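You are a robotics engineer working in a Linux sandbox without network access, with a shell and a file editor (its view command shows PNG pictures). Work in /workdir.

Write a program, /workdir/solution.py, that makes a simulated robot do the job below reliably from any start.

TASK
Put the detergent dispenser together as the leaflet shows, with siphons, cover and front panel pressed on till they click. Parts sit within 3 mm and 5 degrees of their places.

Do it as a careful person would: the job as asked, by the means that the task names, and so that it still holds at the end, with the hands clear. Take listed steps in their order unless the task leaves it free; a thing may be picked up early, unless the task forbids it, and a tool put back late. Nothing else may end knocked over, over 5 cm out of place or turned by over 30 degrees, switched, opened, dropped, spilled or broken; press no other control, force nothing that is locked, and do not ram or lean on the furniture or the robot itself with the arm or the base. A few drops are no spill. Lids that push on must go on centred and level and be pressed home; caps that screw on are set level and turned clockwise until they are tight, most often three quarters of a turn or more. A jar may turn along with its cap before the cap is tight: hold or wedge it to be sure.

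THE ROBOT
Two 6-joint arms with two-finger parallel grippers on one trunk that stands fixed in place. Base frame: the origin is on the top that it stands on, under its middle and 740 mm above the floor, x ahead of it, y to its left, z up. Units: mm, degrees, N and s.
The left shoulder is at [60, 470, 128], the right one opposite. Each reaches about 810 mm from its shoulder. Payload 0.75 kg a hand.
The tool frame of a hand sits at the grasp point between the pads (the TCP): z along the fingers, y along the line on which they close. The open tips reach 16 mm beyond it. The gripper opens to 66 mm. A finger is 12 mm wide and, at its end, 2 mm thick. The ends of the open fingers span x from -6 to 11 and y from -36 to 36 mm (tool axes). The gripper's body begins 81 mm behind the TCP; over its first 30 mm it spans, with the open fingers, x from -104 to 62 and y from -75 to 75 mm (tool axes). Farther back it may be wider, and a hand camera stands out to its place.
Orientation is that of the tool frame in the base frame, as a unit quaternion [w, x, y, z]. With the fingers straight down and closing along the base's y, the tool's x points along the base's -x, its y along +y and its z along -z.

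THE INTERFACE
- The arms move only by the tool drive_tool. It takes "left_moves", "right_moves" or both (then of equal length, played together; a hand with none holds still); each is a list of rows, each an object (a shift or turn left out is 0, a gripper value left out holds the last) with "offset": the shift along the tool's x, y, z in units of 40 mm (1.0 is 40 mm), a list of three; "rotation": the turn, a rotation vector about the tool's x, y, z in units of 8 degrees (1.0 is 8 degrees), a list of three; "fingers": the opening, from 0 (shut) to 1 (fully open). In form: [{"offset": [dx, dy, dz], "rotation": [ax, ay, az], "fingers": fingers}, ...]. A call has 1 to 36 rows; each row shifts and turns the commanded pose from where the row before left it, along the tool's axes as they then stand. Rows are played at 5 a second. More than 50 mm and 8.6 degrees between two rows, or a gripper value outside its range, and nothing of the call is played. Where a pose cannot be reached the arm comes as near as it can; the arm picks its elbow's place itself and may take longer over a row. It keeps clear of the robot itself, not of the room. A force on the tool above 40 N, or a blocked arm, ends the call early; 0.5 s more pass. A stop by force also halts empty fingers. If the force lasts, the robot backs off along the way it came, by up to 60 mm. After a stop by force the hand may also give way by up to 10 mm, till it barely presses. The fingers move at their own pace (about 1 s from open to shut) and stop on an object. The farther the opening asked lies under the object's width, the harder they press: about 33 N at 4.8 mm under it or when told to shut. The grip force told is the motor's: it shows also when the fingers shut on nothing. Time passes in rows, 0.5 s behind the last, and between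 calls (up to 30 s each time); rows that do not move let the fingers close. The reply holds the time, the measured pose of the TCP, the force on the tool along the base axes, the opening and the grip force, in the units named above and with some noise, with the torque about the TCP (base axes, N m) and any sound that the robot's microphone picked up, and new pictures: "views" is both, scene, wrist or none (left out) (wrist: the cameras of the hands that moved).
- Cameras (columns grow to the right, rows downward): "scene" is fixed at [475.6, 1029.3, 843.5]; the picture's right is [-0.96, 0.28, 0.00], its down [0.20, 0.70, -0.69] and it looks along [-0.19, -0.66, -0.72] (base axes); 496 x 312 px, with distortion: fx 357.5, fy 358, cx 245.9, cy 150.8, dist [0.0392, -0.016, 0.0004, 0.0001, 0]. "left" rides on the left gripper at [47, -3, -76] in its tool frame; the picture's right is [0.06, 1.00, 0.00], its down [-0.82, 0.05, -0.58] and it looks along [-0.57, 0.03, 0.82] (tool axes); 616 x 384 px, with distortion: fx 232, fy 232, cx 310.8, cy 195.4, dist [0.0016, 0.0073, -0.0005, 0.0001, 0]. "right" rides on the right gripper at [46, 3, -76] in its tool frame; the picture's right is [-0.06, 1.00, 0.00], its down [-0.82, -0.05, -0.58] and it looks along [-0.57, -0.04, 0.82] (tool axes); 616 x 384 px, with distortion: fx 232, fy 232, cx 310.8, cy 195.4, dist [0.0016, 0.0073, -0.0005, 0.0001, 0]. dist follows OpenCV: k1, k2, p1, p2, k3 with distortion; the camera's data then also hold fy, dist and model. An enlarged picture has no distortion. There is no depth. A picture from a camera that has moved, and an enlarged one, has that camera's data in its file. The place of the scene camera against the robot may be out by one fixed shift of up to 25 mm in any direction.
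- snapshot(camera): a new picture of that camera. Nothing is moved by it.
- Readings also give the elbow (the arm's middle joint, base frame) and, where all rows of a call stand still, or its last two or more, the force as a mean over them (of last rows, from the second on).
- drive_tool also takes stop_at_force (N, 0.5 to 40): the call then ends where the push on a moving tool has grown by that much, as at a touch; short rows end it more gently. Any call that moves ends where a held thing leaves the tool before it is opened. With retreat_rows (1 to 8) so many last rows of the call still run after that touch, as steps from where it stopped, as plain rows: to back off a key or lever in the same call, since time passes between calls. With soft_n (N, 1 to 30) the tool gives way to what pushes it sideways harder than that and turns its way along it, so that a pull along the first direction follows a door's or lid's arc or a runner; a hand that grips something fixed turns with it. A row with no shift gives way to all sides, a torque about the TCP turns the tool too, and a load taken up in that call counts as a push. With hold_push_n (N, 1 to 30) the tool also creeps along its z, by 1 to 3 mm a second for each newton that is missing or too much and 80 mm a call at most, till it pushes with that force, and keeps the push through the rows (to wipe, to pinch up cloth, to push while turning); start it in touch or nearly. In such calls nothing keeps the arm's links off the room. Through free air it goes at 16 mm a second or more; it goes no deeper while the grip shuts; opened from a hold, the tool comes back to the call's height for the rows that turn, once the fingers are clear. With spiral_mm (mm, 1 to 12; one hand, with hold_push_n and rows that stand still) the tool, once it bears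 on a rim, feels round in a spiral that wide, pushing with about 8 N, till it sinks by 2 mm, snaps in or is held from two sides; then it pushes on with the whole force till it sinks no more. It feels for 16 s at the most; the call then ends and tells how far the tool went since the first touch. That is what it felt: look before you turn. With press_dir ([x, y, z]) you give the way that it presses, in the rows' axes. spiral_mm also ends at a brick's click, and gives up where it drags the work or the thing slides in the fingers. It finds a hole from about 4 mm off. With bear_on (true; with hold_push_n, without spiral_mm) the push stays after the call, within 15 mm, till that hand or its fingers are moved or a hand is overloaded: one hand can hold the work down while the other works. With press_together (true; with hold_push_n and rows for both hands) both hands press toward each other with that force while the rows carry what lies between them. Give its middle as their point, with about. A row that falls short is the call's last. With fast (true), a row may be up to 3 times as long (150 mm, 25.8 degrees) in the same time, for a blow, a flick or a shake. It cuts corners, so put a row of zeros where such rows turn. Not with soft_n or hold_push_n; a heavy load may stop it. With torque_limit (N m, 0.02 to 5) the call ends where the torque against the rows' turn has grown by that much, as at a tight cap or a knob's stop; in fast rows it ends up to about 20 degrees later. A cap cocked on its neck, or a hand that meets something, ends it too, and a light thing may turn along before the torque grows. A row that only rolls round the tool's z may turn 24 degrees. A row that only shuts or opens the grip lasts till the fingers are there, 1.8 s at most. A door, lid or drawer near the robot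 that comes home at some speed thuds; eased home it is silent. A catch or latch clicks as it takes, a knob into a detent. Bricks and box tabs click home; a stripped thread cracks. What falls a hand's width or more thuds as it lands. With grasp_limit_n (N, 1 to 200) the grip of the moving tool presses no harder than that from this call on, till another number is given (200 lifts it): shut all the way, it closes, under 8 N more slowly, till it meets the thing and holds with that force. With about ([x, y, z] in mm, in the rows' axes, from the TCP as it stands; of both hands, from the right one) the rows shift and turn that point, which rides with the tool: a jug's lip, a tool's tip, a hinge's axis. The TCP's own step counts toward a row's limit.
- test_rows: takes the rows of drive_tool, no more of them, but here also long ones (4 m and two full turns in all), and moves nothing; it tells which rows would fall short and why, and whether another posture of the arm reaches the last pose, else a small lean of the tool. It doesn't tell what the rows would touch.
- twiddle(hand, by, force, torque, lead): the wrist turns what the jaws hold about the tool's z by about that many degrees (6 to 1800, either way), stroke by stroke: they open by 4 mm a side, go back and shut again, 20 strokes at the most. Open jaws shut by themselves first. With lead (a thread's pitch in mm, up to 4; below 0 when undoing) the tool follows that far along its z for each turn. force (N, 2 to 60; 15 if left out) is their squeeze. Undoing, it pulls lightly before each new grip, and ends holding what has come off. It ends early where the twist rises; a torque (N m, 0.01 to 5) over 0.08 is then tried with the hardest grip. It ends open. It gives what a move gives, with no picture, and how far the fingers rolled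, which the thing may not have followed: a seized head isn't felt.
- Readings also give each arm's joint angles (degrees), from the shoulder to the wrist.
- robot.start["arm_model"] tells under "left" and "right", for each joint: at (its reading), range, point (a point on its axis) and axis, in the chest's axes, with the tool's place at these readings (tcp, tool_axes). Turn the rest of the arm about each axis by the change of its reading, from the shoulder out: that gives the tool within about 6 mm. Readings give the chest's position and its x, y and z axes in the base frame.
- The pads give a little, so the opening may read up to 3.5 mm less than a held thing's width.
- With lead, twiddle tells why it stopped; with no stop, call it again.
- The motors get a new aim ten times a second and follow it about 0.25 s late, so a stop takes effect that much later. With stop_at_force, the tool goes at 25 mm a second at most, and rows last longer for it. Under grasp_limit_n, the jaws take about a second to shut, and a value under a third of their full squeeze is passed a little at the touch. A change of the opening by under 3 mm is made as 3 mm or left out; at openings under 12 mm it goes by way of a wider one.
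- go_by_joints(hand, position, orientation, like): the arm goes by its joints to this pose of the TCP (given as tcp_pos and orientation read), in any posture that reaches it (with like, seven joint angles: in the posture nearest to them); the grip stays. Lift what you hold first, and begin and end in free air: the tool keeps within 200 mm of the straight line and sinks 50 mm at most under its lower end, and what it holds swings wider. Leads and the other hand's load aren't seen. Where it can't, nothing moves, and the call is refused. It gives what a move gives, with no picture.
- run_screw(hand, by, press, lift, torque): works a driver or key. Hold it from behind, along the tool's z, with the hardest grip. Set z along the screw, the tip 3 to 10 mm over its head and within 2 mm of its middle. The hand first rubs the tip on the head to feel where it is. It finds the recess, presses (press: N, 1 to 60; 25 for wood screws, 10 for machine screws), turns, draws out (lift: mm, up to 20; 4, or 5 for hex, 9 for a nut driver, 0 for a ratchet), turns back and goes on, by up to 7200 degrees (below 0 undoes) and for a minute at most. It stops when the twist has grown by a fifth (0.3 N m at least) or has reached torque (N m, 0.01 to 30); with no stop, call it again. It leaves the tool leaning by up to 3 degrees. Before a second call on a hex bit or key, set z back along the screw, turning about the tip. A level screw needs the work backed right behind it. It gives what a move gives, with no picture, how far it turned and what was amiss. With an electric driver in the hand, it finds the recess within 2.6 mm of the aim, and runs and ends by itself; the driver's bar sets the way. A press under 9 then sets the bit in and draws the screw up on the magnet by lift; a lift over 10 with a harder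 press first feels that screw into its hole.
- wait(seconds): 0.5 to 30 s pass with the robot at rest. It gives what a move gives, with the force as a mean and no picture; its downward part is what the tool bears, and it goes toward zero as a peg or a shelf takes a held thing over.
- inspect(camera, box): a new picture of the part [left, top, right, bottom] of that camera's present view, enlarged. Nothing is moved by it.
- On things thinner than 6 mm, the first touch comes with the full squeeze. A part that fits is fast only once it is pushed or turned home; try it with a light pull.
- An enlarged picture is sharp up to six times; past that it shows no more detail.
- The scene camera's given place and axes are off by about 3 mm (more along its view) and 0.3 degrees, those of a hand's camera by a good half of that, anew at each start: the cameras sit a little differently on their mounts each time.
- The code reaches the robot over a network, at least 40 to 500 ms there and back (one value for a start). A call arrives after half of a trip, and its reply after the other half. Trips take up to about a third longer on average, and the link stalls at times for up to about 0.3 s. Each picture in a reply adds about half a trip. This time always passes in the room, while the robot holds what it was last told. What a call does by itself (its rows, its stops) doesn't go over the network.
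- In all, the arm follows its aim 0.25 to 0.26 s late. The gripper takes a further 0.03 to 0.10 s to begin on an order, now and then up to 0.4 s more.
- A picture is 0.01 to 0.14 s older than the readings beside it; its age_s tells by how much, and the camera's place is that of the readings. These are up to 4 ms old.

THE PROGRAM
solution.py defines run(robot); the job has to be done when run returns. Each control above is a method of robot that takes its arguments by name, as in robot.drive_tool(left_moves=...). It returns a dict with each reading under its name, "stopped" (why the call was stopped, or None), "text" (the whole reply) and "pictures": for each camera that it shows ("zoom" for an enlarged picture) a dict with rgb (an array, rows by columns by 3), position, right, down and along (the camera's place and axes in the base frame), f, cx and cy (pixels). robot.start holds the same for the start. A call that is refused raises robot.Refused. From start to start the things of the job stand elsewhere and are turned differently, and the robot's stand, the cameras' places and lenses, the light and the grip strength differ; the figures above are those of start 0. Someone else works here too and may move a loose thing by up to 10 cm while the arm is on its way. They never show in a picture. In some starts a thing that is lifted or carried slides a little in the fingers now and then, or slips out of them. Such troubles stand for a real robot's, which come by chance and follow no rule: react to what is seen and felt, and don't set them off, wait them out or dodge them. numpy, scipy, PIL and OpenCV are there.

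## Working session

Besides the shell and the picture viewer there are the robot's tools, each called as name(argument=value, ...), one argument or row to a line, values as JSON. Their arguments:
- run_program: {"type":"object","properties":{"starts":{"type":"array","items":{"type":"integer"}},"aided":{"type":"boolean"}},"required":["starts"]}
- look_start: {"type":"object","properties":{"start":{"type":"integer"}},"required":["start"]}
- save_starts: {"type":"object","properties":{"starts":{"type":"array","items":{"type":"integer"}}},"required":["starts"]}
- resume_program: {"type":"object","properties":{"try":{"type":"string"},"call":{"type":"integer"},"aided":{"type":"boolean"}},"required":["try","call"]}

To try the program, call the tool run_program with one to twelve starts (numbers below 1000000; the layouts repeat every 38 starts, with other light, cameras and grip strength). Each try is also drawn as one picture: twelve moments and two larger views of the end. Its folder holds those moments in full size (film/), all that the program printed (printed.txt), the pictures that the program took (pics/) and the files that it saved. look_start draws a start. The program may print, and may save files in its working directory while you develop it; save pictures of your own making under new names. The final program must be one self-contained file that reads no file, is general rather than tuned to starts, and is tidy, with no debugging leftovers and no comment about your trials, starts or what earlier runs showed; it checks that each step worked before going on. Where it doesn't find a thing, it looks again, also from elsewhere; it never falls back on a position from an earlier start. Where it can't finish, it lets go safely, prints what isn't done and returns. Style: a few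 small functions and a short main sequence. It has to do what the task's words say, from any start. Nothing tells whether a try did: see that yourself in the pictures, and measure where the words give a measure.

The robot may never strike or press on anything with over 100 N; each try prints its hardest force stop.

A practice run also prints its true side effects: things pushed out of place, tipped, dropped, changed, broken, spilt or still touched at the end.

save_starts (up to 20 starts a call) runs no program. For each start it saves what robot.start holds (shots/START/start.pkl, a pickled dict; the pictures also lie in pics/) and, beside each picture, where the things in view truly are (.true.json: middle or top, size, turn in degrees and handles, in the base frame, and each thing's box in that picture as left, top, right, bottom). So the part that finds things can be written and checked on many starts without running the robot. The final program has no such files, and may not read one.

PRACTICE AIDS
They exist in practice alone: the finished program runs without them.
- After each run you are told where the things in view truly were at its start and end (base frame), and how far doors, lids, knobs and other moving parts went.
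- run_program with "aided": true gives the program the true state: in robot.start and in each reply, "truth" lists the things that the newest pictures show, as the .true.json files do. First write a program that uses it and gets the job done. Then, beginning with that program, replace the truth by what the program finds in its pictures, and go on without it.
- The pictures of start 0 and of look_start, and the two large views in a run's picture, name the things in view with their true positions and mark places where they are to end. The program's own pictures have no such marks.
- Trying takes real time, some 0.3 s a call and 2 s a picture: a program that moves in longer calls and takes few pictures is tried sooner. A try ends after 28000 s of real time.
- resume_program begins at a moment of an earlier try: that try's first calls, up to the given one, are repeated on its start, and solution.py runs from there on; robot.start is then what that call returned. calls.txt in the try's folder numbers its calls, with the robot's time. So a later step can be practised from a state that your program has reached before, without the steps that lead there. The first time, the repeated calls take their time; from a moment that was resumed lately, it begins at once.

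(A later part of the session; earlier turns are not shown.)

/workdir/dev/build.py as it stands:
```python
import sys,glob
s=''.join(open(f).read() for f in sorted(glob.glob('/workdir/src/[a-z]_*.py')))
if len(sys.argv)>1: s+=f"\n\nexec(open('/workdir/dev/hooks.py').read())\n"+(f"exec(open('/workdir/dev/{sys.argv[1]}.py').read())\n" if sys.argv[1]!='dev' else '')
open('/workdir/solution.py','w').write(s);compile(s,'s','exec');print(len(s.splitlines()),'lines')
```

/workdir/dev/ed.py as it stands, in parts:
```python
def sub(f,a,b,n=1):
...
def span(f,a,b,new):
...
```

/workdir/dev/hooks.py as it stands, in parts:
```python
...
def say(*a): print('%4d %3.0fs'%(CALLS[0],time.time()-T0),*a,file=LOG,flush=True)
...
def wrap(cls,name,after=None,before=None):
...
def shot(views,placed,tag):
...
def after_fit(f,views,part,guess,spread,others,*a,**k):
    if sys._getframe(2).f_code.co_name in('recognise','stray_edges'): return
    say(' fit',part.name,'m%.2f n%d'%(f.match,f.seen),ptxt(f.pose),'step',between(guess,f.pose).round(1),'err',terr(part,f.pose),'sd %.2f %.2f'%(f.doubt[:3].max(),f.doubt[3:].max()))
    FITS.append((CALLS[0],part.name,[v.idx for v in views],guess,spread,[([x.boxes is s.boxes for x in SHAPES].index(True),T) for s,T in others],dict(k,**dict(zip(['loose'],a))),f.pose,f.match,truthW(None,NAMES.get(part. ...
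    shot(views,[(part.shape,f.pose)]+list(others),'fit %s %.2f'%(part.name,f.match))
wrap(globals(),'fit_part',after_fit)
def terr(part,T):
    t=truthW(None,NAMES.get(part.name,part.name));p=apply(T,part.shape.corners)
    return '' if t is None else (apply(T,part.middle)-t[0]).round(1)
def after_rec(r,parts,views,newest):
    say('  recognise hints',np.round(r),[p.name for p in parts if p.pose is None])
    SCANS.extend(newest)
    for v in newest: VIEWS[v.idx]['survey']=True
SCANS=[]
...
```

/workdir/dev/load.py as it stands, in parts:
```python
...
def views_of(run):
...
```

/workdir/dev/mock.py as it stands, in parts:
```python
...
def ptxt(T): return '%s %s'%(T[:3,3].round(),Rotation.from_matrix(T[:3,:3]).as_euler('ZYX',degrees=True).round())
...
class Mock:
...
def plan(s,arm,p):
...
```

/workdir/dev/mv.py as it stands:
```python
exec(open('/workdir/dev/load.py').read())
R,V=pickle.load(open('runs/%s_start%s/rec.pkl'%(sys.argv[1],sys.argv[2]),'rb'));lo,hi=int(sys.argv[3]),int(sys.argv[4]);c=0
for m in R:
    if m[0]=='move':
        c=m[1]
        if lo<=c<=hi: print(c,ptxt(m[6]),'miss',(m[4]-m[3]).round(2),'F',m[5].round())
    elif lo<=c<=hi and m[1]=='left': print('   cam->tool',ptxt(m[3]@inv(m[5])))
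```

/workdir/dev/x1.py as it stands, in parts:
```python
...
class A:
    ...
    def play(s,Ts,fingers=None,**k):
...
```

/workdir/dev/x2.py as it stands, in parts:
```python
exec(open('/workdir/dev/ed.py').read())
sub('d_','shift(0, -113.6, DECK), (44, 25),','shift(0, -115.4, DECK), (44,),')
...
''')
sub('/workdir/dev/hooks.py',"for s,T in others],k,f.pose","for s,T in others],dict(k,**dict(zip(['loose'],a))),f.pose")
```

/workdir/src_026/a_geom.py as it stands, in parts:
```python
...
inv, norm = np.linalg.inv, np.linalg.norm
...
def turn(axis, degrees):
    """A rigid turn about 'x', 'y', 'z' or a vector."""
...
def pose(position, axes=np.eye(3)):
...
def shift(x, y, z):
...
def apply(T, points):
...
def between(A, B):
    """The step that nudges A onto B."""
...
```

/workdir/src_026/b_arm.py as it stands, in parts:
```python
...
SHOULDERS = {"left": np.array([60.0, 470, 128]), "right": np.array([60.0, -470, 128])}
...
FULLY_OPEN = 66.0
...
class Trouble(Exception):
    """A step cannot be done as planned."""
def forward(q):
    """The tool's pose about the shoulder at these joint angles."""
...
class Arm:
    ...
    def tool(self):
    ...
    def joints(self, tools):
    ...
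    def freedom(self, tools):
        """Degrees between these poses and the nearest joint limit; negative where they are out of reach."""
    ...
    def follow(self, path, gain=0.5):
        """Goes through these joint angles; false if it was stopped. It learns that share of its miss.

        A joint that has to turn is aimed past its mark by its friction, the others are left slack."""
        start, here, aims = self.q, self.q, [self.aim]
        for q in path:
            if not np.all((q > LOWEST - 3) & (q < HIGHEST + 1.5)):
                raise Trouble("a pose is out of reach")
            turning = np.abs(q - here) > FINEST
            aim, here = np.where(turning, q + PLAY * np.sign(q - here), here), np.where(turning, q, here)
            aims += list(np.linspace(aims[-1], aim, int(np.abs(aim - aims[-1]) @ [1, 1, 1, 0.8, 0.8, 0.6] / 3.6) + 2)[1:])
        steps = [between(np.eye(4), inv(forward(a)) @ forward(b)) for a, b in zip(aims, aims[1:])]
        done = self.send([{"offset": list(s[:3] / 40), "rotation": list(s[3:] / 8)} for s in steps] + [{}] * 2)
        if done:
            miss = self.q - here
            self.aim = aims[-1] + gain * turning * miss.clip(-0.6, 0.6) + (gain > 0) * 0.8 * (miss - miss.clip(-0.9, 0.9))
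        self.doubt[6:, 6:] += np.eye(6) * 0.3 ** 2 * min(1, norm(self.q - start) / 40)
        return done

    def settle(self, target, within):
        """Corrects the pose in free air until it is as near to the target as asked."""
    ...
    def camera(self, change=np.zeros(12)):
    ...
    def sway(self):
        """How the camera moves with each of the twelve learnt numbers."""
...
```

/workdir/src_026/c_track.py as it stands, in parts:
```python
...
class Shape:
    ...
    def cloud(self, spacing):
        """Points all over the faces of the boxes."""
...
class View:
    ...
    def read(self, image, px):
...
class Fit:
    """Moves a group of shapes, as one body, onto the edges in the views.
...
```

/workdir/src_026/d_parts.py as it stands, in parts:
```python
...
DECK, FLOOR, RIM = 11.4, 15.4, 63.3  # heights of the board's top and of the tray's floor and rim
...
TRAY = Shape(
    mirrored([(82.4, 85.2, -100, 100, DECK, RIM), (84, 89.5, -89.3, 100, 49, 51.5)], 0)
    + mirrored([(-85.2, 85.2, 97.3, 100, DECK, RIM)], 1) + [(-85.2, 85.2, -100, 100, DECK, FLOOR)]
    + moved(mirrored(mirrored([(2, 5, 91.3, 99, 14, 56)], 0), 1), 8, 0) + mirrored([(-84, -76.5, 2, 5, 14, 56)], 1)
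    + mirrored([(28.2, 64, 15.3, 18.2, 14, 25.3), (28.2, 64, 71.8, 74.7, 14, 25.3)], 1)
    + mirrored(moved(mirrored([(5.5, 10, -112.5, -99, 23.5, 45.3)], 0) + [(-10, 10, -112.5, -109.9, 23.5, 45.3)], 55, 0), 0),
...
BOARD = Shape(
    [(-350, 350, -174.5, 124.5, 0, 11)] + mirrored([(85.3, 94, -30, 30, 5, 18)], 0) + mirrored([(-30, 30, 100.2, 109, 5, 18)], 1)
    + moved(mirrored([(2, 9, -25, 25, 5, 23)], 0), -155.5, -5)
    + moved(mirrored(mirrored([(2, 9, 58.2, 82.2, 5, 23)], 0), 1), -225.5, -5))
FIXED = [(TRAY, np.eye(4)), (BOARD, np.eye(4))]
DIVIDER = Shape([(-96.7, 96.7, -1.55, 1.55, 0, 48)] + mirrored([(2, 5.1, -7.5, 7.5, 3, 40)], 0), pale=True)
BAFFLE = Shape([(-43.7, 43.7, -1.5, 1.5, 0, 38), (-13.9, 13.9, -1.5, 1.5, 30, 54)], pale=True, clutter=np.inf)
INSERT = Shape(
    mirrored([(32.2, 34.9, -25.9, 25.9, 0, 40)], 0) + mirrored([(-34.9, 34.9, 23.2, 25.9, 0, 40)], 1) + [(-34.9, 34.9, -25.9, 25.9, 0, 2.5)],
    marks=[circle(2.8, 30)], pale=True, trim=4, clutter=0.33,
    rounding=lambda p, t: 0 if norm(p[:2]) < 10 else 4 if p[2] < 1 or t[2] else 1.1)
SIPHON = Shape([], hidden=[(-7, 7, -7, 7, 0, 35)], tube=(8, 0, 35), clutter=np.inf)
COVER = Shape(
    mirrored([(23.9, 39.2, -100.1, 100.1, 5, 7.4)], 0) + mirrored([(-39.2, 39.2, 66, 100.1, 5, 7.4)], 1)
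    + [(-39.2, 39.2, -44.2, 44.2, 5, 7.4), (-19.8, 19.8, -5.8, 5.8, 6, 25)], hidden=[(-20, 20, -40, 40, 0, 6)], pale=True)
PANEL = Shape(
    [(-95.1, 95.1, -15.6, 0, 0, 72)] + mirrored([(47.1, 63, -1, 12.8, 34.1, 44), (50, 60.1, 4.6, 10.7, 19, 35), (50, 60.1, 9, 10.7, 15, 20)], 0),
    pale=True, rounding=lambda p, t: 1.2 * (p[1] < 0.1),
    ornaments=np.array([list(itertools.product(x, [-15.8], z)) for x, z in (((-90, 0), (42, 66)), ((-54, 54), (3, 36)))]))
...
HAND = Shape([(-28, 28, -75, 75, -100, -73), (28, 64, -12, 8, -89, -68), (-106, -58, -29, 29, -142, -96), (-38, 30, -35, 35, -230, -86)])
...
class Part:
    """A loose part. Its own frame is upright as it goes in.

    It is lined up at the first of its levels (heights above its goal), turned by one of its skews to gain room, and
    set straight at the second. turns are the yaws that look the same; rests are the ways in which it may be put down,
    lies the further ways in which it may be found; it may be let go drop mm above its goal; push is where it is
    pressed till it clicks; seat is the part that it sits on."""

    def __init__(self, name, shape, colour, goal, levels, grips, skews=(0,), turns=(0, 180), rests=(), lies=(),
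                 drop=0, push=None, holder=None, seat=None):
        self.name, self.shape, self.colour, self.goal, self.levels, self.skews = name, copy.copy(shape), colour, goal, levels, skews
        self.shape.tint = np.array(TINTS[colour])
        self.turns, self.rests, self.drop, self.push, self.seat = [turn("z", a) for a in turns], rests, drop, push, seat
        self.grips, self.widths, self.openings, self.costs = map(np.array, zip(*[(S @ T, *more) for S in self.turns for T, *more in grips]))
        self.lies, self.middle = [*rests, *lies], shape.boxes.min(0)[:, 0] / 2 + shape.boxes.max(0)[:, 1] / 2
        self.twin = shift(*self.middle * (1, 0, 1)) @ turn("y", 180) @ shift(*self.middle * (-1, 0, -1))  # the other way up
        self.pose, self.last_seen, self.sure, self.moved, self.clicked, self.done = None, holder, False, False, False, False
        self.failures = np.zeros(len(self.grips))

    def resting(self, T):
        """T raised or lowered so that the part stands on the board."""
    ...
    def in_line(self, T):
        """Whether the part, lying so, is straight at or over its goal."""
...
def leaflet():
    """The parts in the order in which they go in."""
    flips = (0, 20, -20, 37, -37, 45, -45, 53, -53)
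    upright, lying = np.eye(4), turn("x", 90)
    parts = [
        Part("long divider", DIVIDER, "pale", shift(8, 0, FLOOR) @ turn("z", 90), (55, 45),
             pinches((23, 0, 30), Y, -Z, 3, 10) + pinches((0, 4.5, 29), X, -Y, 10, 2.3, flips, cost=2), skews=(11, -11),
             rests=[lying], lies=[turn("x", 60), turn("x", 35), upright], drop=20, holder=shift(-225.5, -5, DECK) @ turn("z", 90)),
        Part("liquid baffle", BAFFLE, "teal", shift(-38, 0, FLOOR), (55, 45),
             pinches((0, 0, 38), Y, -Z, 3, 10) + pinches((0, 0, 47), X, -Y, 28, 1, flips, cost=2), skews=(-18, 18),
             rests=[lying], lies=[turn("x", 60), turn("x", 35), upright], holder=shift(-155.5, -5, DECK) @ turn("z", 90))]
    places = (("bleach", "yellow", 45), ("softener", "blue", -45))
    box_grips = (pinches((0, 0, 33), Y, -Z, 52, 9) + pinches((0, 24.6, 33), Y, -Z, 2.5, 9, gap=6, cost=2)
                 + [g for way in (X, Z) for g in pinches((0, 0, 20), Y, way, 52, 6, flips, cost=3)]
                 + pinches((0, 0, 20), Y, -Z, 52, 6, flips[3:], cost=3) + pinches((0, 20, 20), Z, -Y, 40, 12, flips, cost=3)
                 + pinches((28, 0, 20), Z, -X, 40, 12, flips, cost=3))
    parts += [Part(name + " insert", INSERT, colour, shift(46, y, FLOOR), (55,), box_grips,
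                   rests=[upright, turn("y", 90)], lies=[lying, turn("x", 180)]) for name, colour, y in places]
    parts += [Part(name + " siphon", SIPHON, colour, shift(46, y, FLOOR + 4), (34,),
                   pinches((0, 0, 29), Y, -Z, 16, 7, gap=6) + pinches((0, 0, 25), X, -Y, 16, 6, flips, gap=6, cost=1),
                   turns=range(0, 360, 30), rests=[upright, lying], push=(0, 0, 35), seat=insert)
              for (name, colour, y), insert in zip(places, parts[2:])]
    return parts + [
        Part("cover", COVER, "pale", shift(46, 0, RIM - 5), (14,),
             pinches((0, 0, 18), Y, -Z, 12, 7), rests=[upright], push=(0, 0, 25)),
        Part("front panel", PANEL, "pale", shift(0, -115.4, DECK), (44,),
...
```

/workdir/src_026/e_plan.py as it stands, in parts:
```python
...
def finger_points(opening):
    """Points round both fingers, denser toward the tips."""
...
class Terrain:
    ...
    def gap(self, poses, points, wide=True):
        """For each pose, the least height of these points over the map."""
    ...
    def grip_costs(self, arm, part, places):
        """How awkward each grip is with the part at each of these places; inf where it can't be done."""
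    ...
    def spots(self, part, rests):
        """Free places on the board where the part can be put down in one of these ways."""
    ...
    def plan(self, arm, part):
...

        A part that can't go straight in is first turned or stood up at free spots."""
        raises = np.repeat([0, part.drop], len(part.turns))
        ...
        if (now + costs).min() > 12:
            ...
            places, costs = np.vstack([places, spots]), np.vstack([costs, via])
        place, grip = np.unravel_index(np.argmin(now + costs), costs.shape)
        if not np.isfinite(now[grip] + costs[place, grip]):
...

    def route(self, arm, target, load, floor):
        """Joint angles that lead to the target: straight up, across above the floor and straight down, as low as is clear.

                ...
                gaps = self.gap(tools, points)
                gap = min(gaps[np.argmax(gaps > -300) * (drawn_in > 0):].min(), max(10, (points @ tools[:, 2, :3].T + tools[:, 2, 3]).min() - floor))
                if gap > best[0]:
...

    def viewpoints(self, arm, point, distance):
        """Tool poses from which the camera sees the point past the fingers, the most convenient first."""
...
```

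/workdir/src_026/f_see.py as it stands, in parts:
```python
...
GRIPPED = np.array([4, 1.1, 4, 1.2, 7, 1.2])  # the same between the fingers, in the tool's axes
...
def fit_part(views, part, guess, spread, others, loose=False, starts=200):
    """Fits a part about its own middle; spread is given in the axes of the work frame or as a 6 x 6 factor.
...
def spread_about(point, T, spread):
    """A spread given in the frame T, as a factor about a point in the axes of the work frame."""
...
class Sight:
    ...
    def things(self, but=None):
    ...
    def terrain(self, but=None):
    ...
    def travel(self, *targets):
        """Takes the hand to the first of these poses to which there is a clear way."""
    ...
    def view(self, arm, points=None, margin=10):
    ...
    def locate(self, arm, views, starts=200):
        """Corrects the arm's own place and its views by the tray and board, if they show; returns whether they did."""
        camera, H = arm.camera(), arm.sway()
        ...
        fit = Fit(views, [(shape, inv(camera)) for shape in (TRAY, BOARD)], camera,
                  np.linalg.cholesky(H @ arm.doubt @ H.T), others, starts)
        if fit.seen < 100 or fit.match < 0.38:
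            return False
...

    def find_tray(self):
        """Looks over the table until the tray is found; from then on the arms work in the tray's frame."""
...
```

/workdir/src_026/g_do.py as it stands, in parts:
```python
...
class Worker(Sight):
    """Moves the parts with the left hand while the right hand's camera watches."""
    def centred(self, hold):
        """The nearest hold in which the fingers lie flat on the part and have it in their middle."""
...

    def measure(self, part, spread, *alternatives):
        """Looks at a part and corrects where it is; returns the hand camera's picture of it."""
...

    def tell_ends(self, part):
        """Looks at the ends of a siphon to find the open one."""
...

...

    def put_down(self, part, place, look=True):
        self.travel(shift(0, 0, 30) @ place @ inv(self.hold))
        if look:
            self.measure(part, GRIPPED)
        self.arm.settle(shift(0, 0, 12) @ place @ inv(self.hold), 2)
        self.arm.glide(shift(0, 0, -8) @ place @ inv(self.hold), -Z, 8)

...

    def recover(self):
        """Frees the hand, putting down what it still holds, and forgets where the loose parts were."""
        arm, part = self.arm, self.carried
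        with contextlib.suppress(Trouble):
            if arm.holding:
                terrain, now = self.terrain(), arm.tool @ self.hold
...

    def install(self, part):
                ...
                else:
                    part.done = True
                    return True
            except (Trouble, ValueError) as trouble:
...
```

```bash
cd /workdir && cat > dev/t39.py <<'E'
exec(open('/workdir/dev/load.py').read())
import os
SH=[TRAY,BOARD,DIVIDER,BAFFLE,INSERT,SIPHON,COVER,PANEL];PL=leaflet();PP={p.name:p for p in PL}
for run in sorted(sum([glob.glob('/workdir/runs/'+a+'*') for a in sys.argv[1:]],[])):
    if not os.path.exists(run+'/fits.pkl'): continue
    V=views_of(os.path.basename(run));F=pickle.load(open(run+'/fits.pkl','rb'));n=0
    for f in F:
        if np.ndim(f[4])==1 or f[8]>0.47: continue
        P=PP[f[1]];oth=[(SH[i],T) for i,T in f[5]];vs=[V[i] for i in f[2]];tool=vs[0].camera@inv(vs[0].mount)
        a=fit_part(vs,P,f[3],f[4],oth)
        if a.score>0.4: continue
        n+=1
        if n>int(os.environ.get('N',4)): break
        t=time.time();R=[]
        for ang,sl in itertools.product(range(-48,49,16),(0,12)):
            if ang or sl:
                T=tool@shift(0,0,10)@turn('y',ang)@shift(0,0,sl-10)@inv(tool)@f[3]
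                g=fit_part(vs,P,T,spread_about(apply(T,P.middle),tool@shift(0,0,10),GRIPPED),oth,starts=60);R.append((g.score,ang,sl,g.pose))
        R.sort(key=lambda r:-r[0]);b=R[0]
        print(os.path.basename(run)[:3],os.path.basename(run)[9:],f[0],f[1],len(vs),'%.2f'%a.score,'alt %.2f %.2f'%(b[0],R[1][0]),b[1:3],between(inv(tool)@a.pose@shift(*P.middle),inv(tool)@b[3]@shift(*P.middle)).round(),'%.0fs'%(time.time()-t),flush=True)
E
(N=12 python3 dev/t39.py 026_start246 026_start234 > dev/o1.txt &  N=3 timeout 550 python3 dev/t39.py 026_start20 026_start21 026_start244 026_start26 024 021_start34 > dev/o2.txt; wait); cat dev/o1.txt dev/o2.txt | sed 's/  */ /g'
```

```text
026 234 179 softener insert 2 0.32 alt 0.32 0.32 (16, 12) [-1. -0. 0. -1. 2. 0.] 4s
026 234 184 softener insert 2 0.36 alt 0.36 0.35 (0, 12) [-0. 0. 0. -0. -0. -0.] 4s
026 234 222 softener insert 2 0.10 alt 0.53 0.17 (48, 0) [-1. -0. -2. -0. 60. -0.] 3s
026 234 227 softener insert 2 0.24 alt 0.47 0.46 (48, 0) [ 1. 0. -2. 0. 58. 1.] 3s
026 234 244 softener insert 2 0.23 alt 0.46 0.44 (48, 0) [-0. 2. 1. -0. 56. 0.] 3s
026 234 249 softener insert 2 0.24 alt 0.47 0.44 (48, 0) [-2. 2. -0. 0. 55. -1.] 4s
026 234 268 softener insert 2 0.12 alt 0.45 0.45 (48, 0) [-3. 2. -2. -0. 53. -1.] 3s
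026 234 274 softener insert 2 0.25 alt 0.47 0.44 (48, 0) [-3. 2. -3. 0. 53. -1.] 3s
026 234 285 softener insert 2 0.25 alt 0.46 0.43 (48, 0) [-5. -1. -3. -1. 53. -2.] 3s
026 234 290 softener insert 2 0.11 alt 0.47 0.31 (48, 0) [-7. -0. -4. -1. 51. -1.] 3s
026 234 303 softener insert 2 0.21 alt 0.46 0.27 (48, 0) [ -1. 1. -17. -1. 51. 0.] 3s
026 234 307 softener insert 2 0.27 alt 0.35 0.27 (48, 0) [ -1. -0. -15. 0. 52. 0.] 4s
026 246 40 long divider 2 0.33 alt 0.55 0.53 (0, 12) [ 2. 1. 22. -1. -11. 0.] 3s
026 246 46 long divider 2 0.32 alt 0.52 0.46 (-16, 12) [ 2. 1. 29. -0. -19. 0.] 2s
026 246 55 long divider 2 0.27 alt 0.28 0.26 (-32, 0) [ 16. -0. -20. -0. -47. 0.] 2s
026 246 65 long divider 2 0.28 alt 0.31 0.22 (16, 0) [-2. 0. 1. -2. -0. 1.] 2s
021 34 692 softener insert 2 0.39 alt 0.39 0.39 (16, 12) [-0. -0. 0. 0. -0. 0.] 4s
021 34 697 softener insert 2 0.38 alt 0.38 0.38 (16, 12) [-0. -0. 0. 0. 0. -0.] 4s
024 200 345 softener siphon 2 0.32 alt 0.32 0.19 (16, 0) [-0. 0. 0. 0. 0. 0.] 1s
024 203 292 softener siphon 2 0.14 alt 0.05 0.02 (48, 12) [20. 1. -1. -0. 54. 0.] 1s
024 217 399 bleach insert 2 0.36 alt 0.36 0.29 (0, 12) [-0. -0. 0. -0. -0. 0.] 4s
024 217 405 bleach insert 2 0.38 alt 0.38 0.31 (0, 12) [ 0. -1. 1. 2. 0. 0.] 4s
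024 217 661 softener siphon 2 0.33 alt 0.19 0.14 (-16, 0) [ 1. -1. 0. -3. -4. -0.] 1s
026 205 176 bleach insert 2 0.35 alt 0.35 0.24 (16, 0) [-0. 0. 0. 0. -0. -0.] 3s
026 205 181 bleach insert 2 0.36 alt 0.36 0.36 (16, 0) [-0. 0. 0. -0. 0. 0.] 3s
026 205 225 softener insert 2 0.36 alt 0.34 0.34 (16, 0) [ 0. 0. 0. -0. -0. 0.] 4s
026 211 194 softener insert 2 0.39 alt 0.39 0.31 (0, 12) [-0. -0. 0. 2. 0. 0.] 4s
026 244 137 bleach insert 2 0.36 alt 0.35 0.24 (16, 0) [ 1. 0. -1. 0. 2. 0.] 3s
026 244 196 softener insert 2 0.38 alt 0.39 0.36 (0, 12) [-0. 0. 0. -0. -0. -0.] 2s
026 244 310 softener siphon 2 0.34 alt 0.29 0.29 (-16, 0) [-0. 0. 0. 1. -0. -0.] 1s
026 260 136 bleach insert 2 0.38 alt 0.38 0.38 (16, 0) [-0. -0. 0. 0. -0. 0.] 2s
026 260 198 softener insert 2 0.37 alt 0.38 0.37 (0, 12) [-1. 0. 0. 0. -2. -0.] 2s
026 260 203 softener insert 2 0.36 alt 0.35 0.35 (16, 0) [-0. 0. 0. -0. 0. -0.] 2s
026 263 360 softener siphon 2 0.31 alt 0.16 0.16 (16, 0) [ 0. 0. 1. -2. 6. -0.] 1s
026 263 365 softener siphon 2 0.35 alt 0.16 0.16 (-48, 0) [-15. 4. -3. -2. -48. -1.] 1s
```

```bash
cd /workdir && python3 dev/mv.py 026 246 150 168 | tail -12; cat > dev/t40.py <<'E'
import sys;sys.argv=sys.argv[:1]
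exec(open('/workdir/dev/mock.py').read())
E=lambda p,a:pose(p,Rotation.from_euler('ZYX',a,degrees=True).as_matrix())
def setup(run,n):
    R,V=pickle.load(open('/workdir/runs/%s/rec.pkl'%run,'rb'));RB[0]=Mock(n%38);w=Worker(RB[0]);w.find_tray()
    m=[m for m in R if m[0]=='move' and m[2]=='left'][-1];w.arm.q=m[4];return w,m
w,m=setup('026_start246',246);a=w.arm;print('q',a.q,ptxt(a.tool),'rec',ptxt(m[6]),'freedom',a.freedom(a.tool))
T=w.terrain();pts=np.vstack([HAND.cloud(16),finger_points(66)[::3]])
for h in (0,25,50,80): t=shift(0,0,h)@a.tool;print(h,a.freedom(t),T.gap(t[None],pts))
vp=T.viewpoints(a,np.array([0,-15,22.]),390);print([T.route(a,t,np.zeros((0,3)),85) is not None for t in vp[:10]])
w,m=setup('026_start234',234);a=w.arm;P=w.parts
for p in P[:3]: p.pose=p.goal
P[3].pose=E((183.7,-54.5,51.5),(-15,.6,-179.5));P[4].pose=shift(210.5,-115.9,11.5);P[5].pose=shift(150.2,-115.6,11.5);P[6].pose=shift(295.9,-5.3,11.4);P[7].pose=E((-298.2,-4.7,11.4),(-90,0,0))
T=w.terrain(P[3]);p=P[3];now=T.grip_costs(a,p,[p.pose])[0]
for k in np.where(np.isfinite(now))[0]: print(k,now[k].round(1),'approach',p.grips[k][:3,2].round(2),'close',p.grips[k][:3,1].round(1))
sp=T.spots(p,p.rests);th=T.grip_costs(a,p,sp);print(len(sp),np.isfinite(th[:,np.isfinite(now)]).sum(0))
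E
python3 dev/t40.py
```

```text
152 [ 309.3 -223.1  323.1] [ 135.1   -7.9 -178.7] miss [-0.14  1.    0.53  0.48  0.01 -0.27] F [-5. -3. -5.]
   cam->tool [ 309.8 -223.7  323. ] [ 134.9   -7.9 -178.7]
155 [ 242.4 -225.   329.1] [135.5   1.1 172. ] miss [-0.29  0.24 -0.06  0.41  0.39 -0.21] F [6. 2. 5.]
   cam->tool [ 242.5 -224.7  328.8] [135.4   1.1 172.2]
159 [-337.4 -191.5  310.2] [-138.2  -14.4 -169.7] miss [ 0.44  0.75  0.56 -0.52  0.23  0.23] F [10. -7. -8.]
   cam->tool [-339.7 -194.5  311.4] [-137.9  -14.6 -170.3]
162 [-237.1 -231.3  315.2] [-87.2 -15.5 171.7] miss [-0.19  0.29  0.45 -0.18 -0.17 -0.27] F [-7.  5.  5.]
   cam->tool [-236.2 -231.5  313. ] [-87.4 -15.4 171.9]
166 [279.6  19.7 309.2] [  86.5  -14.6 -170. ] miss [-0.43  1.04  0.29  0.67 -0.1   0.05] F [ -9. -11.  -9.]
   cam->tool [283.2  21.2 307.2] [  86.6  -14.4 -169.9]
0 The dispenser is put together.
    ld21* lb0* bi1* si0* bs60* ss9 ss41* cc0* fp26 fp0* 266 calls 7s
1 The dispenser is put together.
    ld16* lb0* bi0* si0* bs13 bs41* ss7 ss13 ss41* cc0* fp7 fp13 fp0* 343 calls 11s
2 The dispenser is put together.
    ld3 ld17* lb0* bi1* si0* bs20* ss81* cc0* fp27 fp0* 267 calls 6s
3 The dispenser is put together.
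    ld21* lb0* bi1* si1* bs20* ss81* cc0* fp2 fp13 fp0* 261 calls 7s
4 The dispenser is put together.
    ld21* lb0* bi1* si1* bs101* ss8 ss41* cc0* fp0* 238 calls 6s
5 The dispenser is put together.
    ld21* lb0* bi1* si0* bs100* ss9 ss41* cc0* fp0* 241 calls 7s
6 The dispenser is put together.
    ld21* lb0* bi0* si1* bs20* ss81* cc0* fp0* 213 calls 5s
7 The dispenser is put together.
    ld21* lb0* bi1* si0* bs7 bs13 bs41* ss8 ss41* cc0* fp3 fp13 fp0* 335 calls 12s
8 The dispenser is put together.
    ld3 ld17* lb0* bi1* si0* bs1* ss3 ss8 ss41* cc0* fp26 fp0* 313 calls 10s
9 The dispenser is put together.
    ld21* lb0* bi0* si0* bs20* ss81* cc0* fp0* 216 calls 6s
10 The dispenser is put together.
    ld3 ld17* lb0* bi1* si0* bs20* ss81* cc0* fp21 fp13 fp0* 289 calls 8s
11 The dispenser is put together.
    ld21* lb0* bi1* si1* bs20* ss81* cc0* fp31 fp0* 237 calls 6s
12 The dispenser is put together.
    ld21* lb0* bi0* si1* bs3 bs12 bs41* ss81* cc0* fp26 fp0* 284 calls 9s
13 The dispenser is put together.
    ld17* lb0* bi1* si0* bs20* ss81* cc1* fp1* 223 calls 5s
14 The dispenser is put together.
    ld21* lb0* bi0* si0* bs20* ss81* cc0* fp31 fp0* 236 calls 5s
15 The dispenser is put together.
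    ld21* lb0* bi1* si1* bs20* ss13 ss61* cc1* fp20 fp8 fp0* 288 calls 8s
16 The dispenser is put together.
    ld21* lb0* bi1* si1* bs20* ss81* cc0* fp8 fp0* 236 calls 5s
17 The dispenser is put together.
    ld21* lb0* bi1* si0* bs20* ss81* cc0* fp31 fp0* 238 calls 5s
18 The dispenser is put together.
    ld21* lb0* bi0* si1* bs60* ss8 ss41* cc0* fp0* 241 calls 6s
19 The dispenser is put together.
    ld21* lb0* bi0* si1* bs11 bs13 bs41* ss81* cc0* fp26 fp0* 290 calls 8s
20 The dispenser is put together.
    ld16* lb0* bi0* si0* bs20* ss81* cc0* fp27 fp0* 241 calls 5s
21 The dispenser is put together.
    ld21* lb0* bi0* si0* bs20* ss81* cc0* fp0* 213 calls 4s
22 The dispenser is put together.
    ld21* lb0* bi1* si1* bs1* ss13 ss41* cc0* fp0* 240 calls 6s
23 The dispenser is put together.
    ld21* lb0* bi0* si0* bs20* ss81* cc0* fp31 fp0* 237 calls 5s
24 The dispenser is put together.
    ld3 ld17* lb0* bi0* si1* bs9 bs101* ss8 ss41* cc0* fp3 fp13 fp0* 347 calls 10s
25 The dispenser is put together.
    ld3 ld17* lb0* bi1* si0* bs1* ss3 ss13 ss41* cc0* fp3 fp13 fp0* 340 calls 10s
26 The dispenser is put together.
    ld21* lb0* bi1* si1* bs60* ss8 ss41* cc0* fp35 fp0* 262 calls 7s
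27 The dispenser is put together.
    ld16* lb0* bi1* si3* bs20* ss81* cc0* fp26 fp0* 248 calls 6s
28 The dispenser is put together.
    ld21* lb0* bi1* si0* bs20* ss81* cc0* fp0* 214 calls 5s
29 The dispenser is put together.
    ld21* lb0* bi1* si1* bs8 bs41* ss81* cc0* fp0* 242 calls 6s
30 The dispenser is put together.
    ld21* lb0* bi1* si1* bs13 bs1* ss81* cc0* fp2 fp13 fp0* 292 calls 9s
31 The dispenser is put together.
    ld21* lb0* bi1* si1* bs2 bs12 bs41* ss2 ss12 ss41* cc0* fp8 fp0* 336 calls 11s
32 The dispenser is put together.
    ld21* lb0* bi1* si1* bs3 bs13 bs41* ss13 ss41* cc0* fp0* 289 calls 9s
33 The dispenser is put together.
    ld21* lb0* bi0* si1* bs3 bs13 bs41* ss8 ss41* cc0* fp3 fp13 fp0* 335 calls 12s
34 The dispenser is put together.
    ld6 ld17* lb0* bi1* si0* bs2 bs13 bs41* ss13 ss41* cc0* fp0* 325 calls 11s
35 The dispenser is put together.
    ld21* lb0* bi1* si0* bs13 bs101* ss9 ss41* cc0* fp0* 268 calls 9s
36 The dispenser is put together.
    ld21* lb0* bi1* si0* bs20* ss81* cc0* fp3 fp13 fp0* 262 calls 7s
37 The dispenser is put together.
    ld21* lb0* bi1* si0* bs60* ss3 ss12 ss41* cc0* fp31 fp0* 285 calls 10s
q [-85.   25.2  41.7  21.6 106.  151.6] [288.  21. 306.] [  84.  -17. -166.] rec [280.  20. 309.] [  86.  -15. -170.] freedom 17.99194416066564
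0 17.99194416066564 [-425.9]
25 9.152655259652605 [-400.9]
50 -99.0 [-375.9]
80 -99.0 [-345.9]
[False, False, False, False, False, False, False, False, False, False]
22 2.7 approach [0. 0. 1.] close [0. 1. 0.]
23 2.7 approach [0. 0. 1.] close [ 0. -1.  0.]
24 2.9 approach [0.3 0.  0.9] close [0. 1. 0.]
25 2.9 approach [0.3 0.  0.9] close [ 0. -1.  0.]
26 2.9 approach [-0.3  0.   0.9] close [0. 1. 0.]
27 2.9 approach [-0.3  0.   0.9] close [ 0. -1.  0.]
110 2.7 approach [0. 0. 1.] close [-0. -1.  0.]
111 2.7 approach [0. 0. 1.] close [0. 1. 0.]
112 2.9 approach [-0.3  0.   0.9] close [-0. -1.  0.]
113 2.9 approach [-0.3  0.   0.9] close [0. 1. 0.]
114 2.9 approach [ 0.3 -0.   0.9] close [-0. -1.  0.]
115 2.9 approach [ 0.3 -0.   0.9] close [0. 1. 0.]
340 [0 0 0 0 0 0 0 0 0 0 0 0]
```

```bash
cd /workdir && cat > dev/t40.py <<'E'
__name__='x'
exec(open('/workdir/dev/mock.py').read())
E=lambda p,a:pose(p,Rotation.from_euler('ZYX',a,degrees=True).as_matrix())
def setup(run,n):
    R,V=pickle.load(open('/workdir/runs/%s/rec.pkl'%run,'rb'));RB[0]=Mock(n%38);w=Worker(RB[0]);w.find_tray()
    m=[m for m in R if m[0]=='move' and m[2]=='left'][-1];w.arm.q=m[4];return w,m
w,m=setup('026_start246',246);a=w.arm;print('trunk',apply(a.base,-SHOULDERS['left']),'shoulder',a.base[:3,3])
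T=w.terrain();pts=np.vstack([HAND.cloud(16),finger_points(66)[::3]]);g=T.gap
def gap(*x,**k):
    r=g(*x,**k);print(r.round().astype(int));return r
vp=T.viewpoints(a,np.array([0,-15,22.]),390);print(a.joints(vp[0]))
for d in (0,2):
    across=[a.q,*[np.r_[q[0],-18,120,0,78,q[5]] for q in (a.q,a.joints(vp[0]))[:d]],a.joints(vp[0])]
    gap(np.array([a.base@forward(q) for x,y in zip(across,across[1:]) for q in np.linspace(x,y,int(np.abs(x-y).max()/2.5)+2)]),pts)
E
python3 dev/t40.py
```

```text
trunk [ 410.1 -100.     0. ] shoulder [  35.4 -389.9  128. ]
[-46.6  -2.   72.8   5.2 104.4 134.9]
[-426  274  277  280  283  286  289  291  279  249  250  283  289  248  249  262  283]
[-426 -413 -414 -401 -399  261  258 -536 -538 -540  245  236  239  236  226  229  225  221  216  212  207  203  198  193  188  183  177  172  166  161  155  149  143
  143  143  143  143  143  143  143  143  143  143  143  143  143  140   90   90   90   90   99  108  117  126  147  156  153  161  169  178  186  195  203  219  234
  246  260  268  283]
```

```bash
cd /workdir && cat > dev/t41.py <<'E'
exec(open('/workdir/dev/t40.py').read().split("w,m=setup(")[0])
w,m=setup('026_start234',234);a=w.arm;P=w.parts
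for p in P[:3]: p.pose=p.goal
P[3].pose=E((183.7,-54.5,51.5),(-15,.6,-179.5));P[4].pose=shift(210.5,-115.9,11.5);P[5].pose=shift(150.2,-115.6,11.5);P[6].pose=shift(295.9,-5.3,11.4);P[7].pose=E((-298.2,-4.7,11.4),(-90,0,0))
T=w.terrain(P[3]);p=P[3]
for k in range(len(p.grips)//2):
    t=p.pose@p.grips[k]
    if t[2,2]<-.45: print(k,t[:3,2].round(1),t[:3,1].round(1),'z%.0f'%t[2,3],'free',[int(a.freedom(x)) for x in(t,t@shift(0,0,-50),shift(0,0,75)@t)],'body %.0f'%T.gap(t[None],HAND.cloud(16))[0],'tips %.1f'%T.gap(t[None],finger_points(66),False)[0])
E
python3 dev/t41.py
```

```text
12 [ 0.8 -0.2 -0.6] [-0.3 -1.  -0. ] z36 free [43, 43, 43] body -44 tips 10.6
13 [ 0.8 -0.2 -0.6] [0.3 1.  0. ] z36 free [35, 37, 43] body -36 tips 10.6
16 [ 0.7 -0.2 -0.7] [-0.3 -1.  -0. ] z39 free [47, 48, 46] body -22 tips 11.7
17 [ 0.7 -0.2 -0.7] [0.3 1.  0. ] z39 free [41, 43, 46] body -21 tips 11.7
20 [ 0.6 -0.1 -0.8] [-0.3 -1.  -0. ] z41 free [50, 52, 50] body -0 tips 13.0
21 [ 0.6 -0.1 -0.8] [0.3 1.  0. ] z41 free [48, 50, 50] body -6 tips 13.0
22 [-0.  0. -1.] [-0.3 -1.  -0. ] z42 free [47, 56, 55] body 67 tips 14.1
23 [-0.  0. -1.] [0.3 1.  0. ] z42 free [47, 56, 55] body 67 tips 14.1
24 [ 0.3 -0.1 -0.9] [-0.3 -1.  -0. ] z43 free [47, 56, 55] body 39 tips 14.2
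25 [ 0.3 -0.1 -0.9] [0.3 1.  0. ] z43 free [47, 56, 55] body 42 tips 14.2
26 [-0.3  0.1 -0.9] [-0.3 -1.  -0. ] z43 free [51, 51, 48] body 54 tips 14.2
27 [-0.3  0.1 -0.9] [0.3 1.  0. ] z43 free [51, 51, 48] body 54 tips 14.2
28 [ 0.6 -0.1 -0.8] [-0.3 -1.  -0. ] z42 free [50, 52, 50] body 1 tips 14.2
29 [ 0.6 -0.1 -0.8] [0.3 1.  0. ] z42 free [48, 50, 50] body -5 tips 14.2
30 [-0.6  0.2 -0.8] [-0.3 -1.  -0. ] z42 free [39, 41, 39] body 38 tips 3.6
31 [-0.6  0.2 -0.8] [0.3 1.  0. ] z42 free [45, 41, 39] body -810 tips 3.6
32 [ 0.7 -0.2 -0.7] [-0.3 -1.  -0. ] z41 free [47, 48, 46] body -20 tips 14.2
33 [ 0.7 -0.2 -0.7] [0.3 1.  0. ] z41 free [41, 43, 46] body -18 tips 14.2
34 [-0.7  0.2 -0.7] [-0.3 -1.  -0. ] z41 free [35, 36, 34] body -730 tips -5.4
35 [-0.7  0.2 -0.7] [0.3 1.  0. ] z41 free [41, 36, 34] body -835 tips -5.4
36 [ 0.8 -0.2 -0.6] [-0.3 -1.  -0. ] z40 free [43, 43, 42] body -41 tips 14.2
37 [ 0.8 -0.2 -0.6] [0.3 1.  0. ] z40 free [35, 37, 42] body -33 tips 14.2
38 [-0.8  0.2 -0.6] [-0.3 -1.  -0. ] z40 free [32, 30, 30] body -773 tips -10.0
39 [-0.8  0.2 -0.6] [0.3 1.  0. ] z40 free [36, 30, 30] body -870 tips -10.0
```

```bash
cd /workdir && cat dev/ed.py; grep -h "FAILED" runs/02[0-6]*/log.txt | awk '{for(i=1;i<=NF;i++) if($i ~ /^m0/) print ($1<8?"first":"later"),$i}' | sort | uniq -c | tr '\n' ';'; echo; grep -h "locate" runs/02[3-6]*/log.txt | grep -v FAILED | awk '{for(i=1;i<=NF;i++) if($i ~ /^m0/) print $i}' | sort | uniq -c | head -12 | tr '\n' ';'
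cat > /tmp/e.py <<'E'
exec(open('/workdir/dev/ed.py').read())
sub('b_',"np.eye(6) * 0.3 ** 2 * min(1,","np.eye(6) * 0.42 ** 2 * min(1,")
sub('d_','''pressed till it clicks; seat is the part that it sits on."""''','''pressed till it clicks; seat is the part that it sits on; snug says that its place leaves it next to no play."""''')
sub('d_',"drop=0, push=None, holder=None, seat=None):","drop=0, push=None, holder=None, seat=None, snug=True):")
sub('d_',"        self.failures = np.zeros(len(self.grips))","        self.snug, self.failures = snug, np.zeros(len(self.grips))")
sub('d_',"shift(46, y, FLOOR), (55,), box_grips,\n","shift(46, y, FLOOR), (55, 42), box_grips, snug=False,\n")
span('e_','''        A part that can't go straight in is first''','''        place, grip = np.unravel''','''        A part that can't go straight in is first turned or stood up at free spots, or else shifted there as it lies."""
        raises = np.repeat([0, part.drop], len(part.turns))
        places = np.array([shift(0, 0, h) @ part.goal @ S for h, S in zip(raises, part.turns * 2)])
        costs = self.grip_costs(arm, part, places) + (raises[:, None] > 0)
        now = self.grip_costs(arm, part, [part.pose])[0]
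        for good_enough, rests in ((12, part.rests), (99, [pose((0, 0, 0), part.pose[:3, :3])])):
            if (now + costs).min() > good_enough:
                spots = self.spots(part, rests)
                detour = sum(norm(spots[:, :2, 3] - T[:2, 3], axis=1) for T in (part.pose, part.goal))[:, None] / 1000
                there, to_go = self.grip_costs(arm, part, spots) + detour, costs.min(0)
                for _ in range(3):
                    via = there + (there + to_go).min(1, keepdims=True, initial=np.inf) + 3
                    to_go = np.minimum(to_go, via.min(0, initial=np.inf))
                places, costs = np.vstack([places, spots]), np.vstack([costs, via])
''')
sub('e_','''                gap = min(gaps[np.argmax(gaps > -300) * (drawn_in > 0):].min(), max(10,''','''                off_the_trunk = min(np.argmax(gaps > -300), 99 if drawn_in else 2)
                gap = min(gaps[off_the_trunk:].min(), max(10,''')
span('f_','''        """Corrects the arm's own place''','''                  np.linalg.cholesky''','''        """Corrects the arm's own place and its views by the tray, the board and what is built in; returns whether they show."""
        camera, H = arm.camera(), arm.sway()
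        firm = FIXED + [(p.shape, p.pose) for p in self.parts if p.done]
        others = [(p.shape, self.arm.tool @ self.hold if p is self.carried else p.pose) for p in self.parts if p.pose is not None and not p.done]
        fit = Fit(views, [(shape, inv(camera) @ T) for shape, T in firm], camera,
''')
sub('f_',"fit.match < 0.38:","fit.match < (0.38 if len(firm) == 2 else 0.34):")
span('g_','''    def measure(self, part, spread''','''    def tell_ends''','''    def close_views(self, corners):
        """Pictures round these points: from the working hand and, if they are at the tray, from the observer too."""
        at_tray, views = np.all(np.abs(corners.mean(0)[:2]) < (110, 130)), []
        for eye in (self.arm, self.observer)[:1 + int(at_tray)]:
            views.append(self.view(eye, np.vstack([corners, TRAY.corners]) if at_tray else None, 20))
            self.locate(eye, views[-1:])
            if not at_tray or np.ptp(corners, axis=0).max() < 80:
                views[-1] = self.view(eye, corners, 25)
        return views

    def measure(self, part, spread, *alternatives):
        """Looks at a part and corrects where it lies; returns the hand camera's picture of it."""
        views, others = self.close_views(apply(part.pose, part.shape.corners)), self.things(but=part)
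        fit = max((fit_part(views, part, T, spread, others, len(views) == 1) for T in (part.pose, *alternatives)), key=lambda fit: fit.score)
        if fit.score < 0.25:
            raise Trouble(f"the {part.name} isn't where it was expected")
        part.pose = fit.pose
        return views[0]

    def measure_hold(self):
        """Looks how the carried part sits between the fingers, where it may have slid or swung."""
        arm, part = self.arm, self.carried
        views = self.close_views(apply(arm.tool @ self.hold, part.shape.corners))
        pads = arm.tool @ shift(0, 0, 10)

        def attempt(swing, slide, starts):
            T = pads @ turn("y", swing) @ shift(0, 0, slide - 10) @ self.centred(self.hold)
            return fit_part(views, part, T, spread_about(apply(T, part.middle), pads, GRIPPED), self.things(), starts=starts)
        fit = attempt(0, 0, 200)
        if fit.score < 0.42:
            other = max((attempt(swing, slide, 60) for swing in range(-64, 65, 16) for slide in (-12, 0, 12, 24)), key=lambda fit: fit.score)
            fit = other if other.score > max(0.33, fit.score + 0.08) else fit
        if fit.score < (0.1 if part.shape.tube else 0.25):
            raise Trouble(f"the {part.name} isn't seen between the fingers")
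        part.pose, self.hold = fit.pose, inv(arm.tool) @ fit.pose

''')
sub('g_','''    def put_down(self, part, place, look=True):
        self.travel(shift(0, 0, 30) @ place @ inv(self.hold))
        if look:
            self.measure(part, GRIPPED)''','''    def put_down(self, part, place, look=True):
        self.travel(shift(0, 0, 30) @ place @ inv(self.hold))
        if look:
            self.measure_hold()''')
sub('g_','''            self.measure(part, GRIPPED)
            self.arm.settle(T @''','''            self.measure_hold()
            slid = between(np.eye(4), self.hold @ part.grips[self.grip])
            if slid[2] > 14 or abs(slid[4]) > 22:
                raise Trouble(f"the {part.name} has slid in the fingers")
            self.arm.settle(T @''')
sub('g_','''        self.measure(part, GRIPPED)
        straight, self.hold = part.in_line(part.pose), hold
        return straight''','''        self.measure_hold()
        if not part.in_line(part.pose):
            return False
        self.hold = hold
        return True''')
span('g_','''    def recover(self):''','''        with contextlib.suppress(Trouble):
            if self.carried or''','''    def set_aside(self):
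        """Puts the carried part down at a free spot, level if that can be done."""
        arm, part, terrain = self.arm, self.carried, self.terrain()
        now = arm.tool @ self.hold
        level = max((rest @ S for rest in (np.eye(4), *part.rests) for S in part.turns), key=lambda T: T[2, :3] @ now[2, :3])
        for rest in (level, pose((0, 0, 0), now[:3, :3])):
            spots = terrain.spots(part, [rest])
            tools = spots @ inv(self.hold)
            good = (np.minimum(arm.freedom(tools), arm.freedom(shift(0, 0, 30) @ tools)) > 3) & (terrain.gap(tools, HAND.cloud(16)) > 4)
            good &= terrain.gap(tools, finger_points(FULLY_OPEN)) > -6
            costs = np.abs(arm.joints(tools[good]) - arm.q).sum(1) + 0.5 * norm(spots[good, :2, 3] - (np.sign(now[0, 3]) * 210, -50), axis=1)
            if good.any():
                return self.put_down(part, spots[good][np.argmin(costs)], look=False)

    def recover(self):
        """Frees the hand, putting down what it still holds, and forgets where the loose parts were."""
        arm = self.arm
        with contextlib.suppress(Trouble):
            if arm.holding:
                self.set_aside()
''')
sub('g_','''                    part.done = True
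''','''                    part.done, part.pose = True, part.goal if part.snug else part.pose
''')
E
python3 /tmp/e.py; git diff --no-index --stat src_026 src | tail -8
```

```text
def sub(f,a,b,n=1):
    f=f if '/' in f else '/workdir/src/'+[x for x in __import__('os').listdir('/workdir/src') if x.startswith(f)][0]
    s=open(f).read();assert s.count(a)>=1,(f,a);open(f,'w').write(s.replace(a,b) if n==0 else s.replace(a,b,n))
def span(f,a,b,new):
    f=f if '/' in f else '/workdir/src/'+[x for x in __import__('os').listdir('/workdir/src') if x.startswith(f)][0]
    s=open(f).read();i=s.index(a);j=s.index(b,i) if b else len(s);open(f,'w').write(s[:i]+new+s[j:])
      1 first m0.06;      1 first m0.08;      1 first m0.14;      1 first m0.23;      1 later m0.13;      1 later m0.14;      1 later m0.20;      2 later m0.24;      1 later m0.27;      1 later m0.34;      2 later m0.36;      1 later m0.50;      1 later m0.69;      1 later m0.71;      1 later m0.73;      1 later m0.80;      1 later m0.84;      1 later m0.87;
      1 m0.41;      3 m0.43;      2 m0.44;      3 m0.45;      4 m0.46;      2 m0.47;      7 m0.48;      7 m0.49;     12 m0.50;     14 m0.51;     18 m0.52;     23 m0.53;bash: git: command not found
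```

```bash
cd /workdir && cat > /tmp/e.py <<'E'
exec(open('/workdir/dev/ed.py').read())
H='/workdir/dev/hooks.py'
sub(H,"in('recognise','stray_edges'): return\n","in('recognise','stray_edges'): return\n    if k.get('starts')==60:\n        WIDE.append((f.score,f.pose,views,others));return\n")
sub(H,"wrap(globals(),'fit_part',after_fit)","""wrap(globals(),'fit_part',after_fit)
WIDE=[]
def after_hold(r,s):
    if WIDE:
        b=max(WIDE,key=lambda w:w[0]);took=b[1] is s.carried.pose
        if took: say(' fit WIDE taken %.2f'%b[0],ptxt(b[1]),'hold',between(np.eye(4),s.hold@s.carried.grips[s.grip]).round(1));shot(b[2],[(s.carried.shape,b[1])]+list(b[3]),'wide')
    WIDE.clear()
wrap(Worker,'measure_hold',after_hold,lambda s:WIDE.clear())""")
E
python3 /tmp/e.py; python3 dev/mock.py 0 1 2 4 8 13 | grep -v "put together"; cat > dev/t42.py <<'E'
# parts moved to random free places and lies: can they all be planned?
exec(open('/workdir/dev/t40.py').read().split("w,m=setup(")[0])
rng=np.random.default_rng(int(sys.argv[1]));bad=0;N=0;t0=time.time()
while time.time()-t0<float(sys.argv[2]):
    n=int(rng.integers(38));RB[0]=Mock(n);w=Worker(RB[0]);w.find_tray();k=int(rng.integers(8));P=w.parts;p=P[k]
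    for j,q in enumerate(P): q.pose=q.goal if j<k else RB[0].true[q.name]
    T=w.terrain(p);base=p.pose
    if sys.argv[3]=='drop': base=shift(*apply(base,p.middle))@turn('z',rng.uniform(0,360))@p.lies[rng.integers(len(p.lies))]@shift(*-p.middle)
    for _ in range(200):
        a=rng.uniform(0,6.283);c=apply(base,p.middle)
        X_=p.resting(shift(*rng.uniform(30,100)*np.array([np.cos(a),np.sin(a),0]))@shift(*c)@turn('z',rng.uniform(-40,40))@shift(*-c)@base)
        m=apply(X_,p.middle)
        if T.gap(X_[None],p.shape.cloud(5),wide=False)[0]>-.3 and abs(m[0])<345 and -170<m[1]<120: break
    else: continue
    p.pose=X_;N+=1
    try: T.plan(w.arm,p)
    except Trouble: bad+=1;print(n,p.name,apply(X_,p.middle).round(),ptxt(X_)[-18:],'now',np.isfinite(T.grip_costs(w.arm,p,[X_])).sum(),flush=True)
print(bad,'of',N)
E
python3 dev/t42.py 1 240 move > dev/o1.txt & python3 dev/t42.py 2 240 drop > dev/o2.txt; wait; tail -25 dev/o1.txt; tail -25 dev/o2.txt
```

```text
    ld21* lb0* bi1* si0* bs60* ss9 ss41* cc0* fp26 fp0* 270 calls 7s
    ld16* lb0* bi0* si0* bs13 bs41* ss7 ss13 ss41* cc0* fp7 fp13 fp0* 348 calls 10s
    ld3 ld17* lb0* bi1* si0* bs20* ss81* cc0* fp27 fp0* 273 calls 5s
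    ld21* lb0* bi1* si1* bs101* ss8 ss41* cc0* fp0* 243 calls 5s
    ld3 ld17* lb0* bi1* si0* bs1* ss3 ss8 ss41* cc0* fp26 fp0* 320 calls 8s
    ld17* lb0* bi1* si0* bs20* ss81* cc1* fp1* 228 calls 4s
18 softener siphon [ 105. -114.   19.] ] [167.   0.  90.] now 0
37 softener siphon [  77. -116.   19.] ] [121.   0.  90.] now 0
32 long divider [-176.  -38.   35.] ] [105.   0.   0.] now 0
3 of 591
4 softener insert [116.  91.  37.] ] [-93.   0.  90.] now 0
20 liquid baffle [-184.   83.   13.] ] [-38.   0.  90.] now 0
9 liquid baffle [-150.   60.   13.] 13.] [47. -0. 90.] now 0
3 bleach siphon [ 177. -118.   19.] -178.    0.   90.] now 0
23 softener siphon [  78. -112.   29.] 11.] [84.  0.  0.] now 0
5 of 360
```

```bash
cd /workdir && python3 dev/build.py dev && cp -r src src_027
```

```text
1263 lines
```

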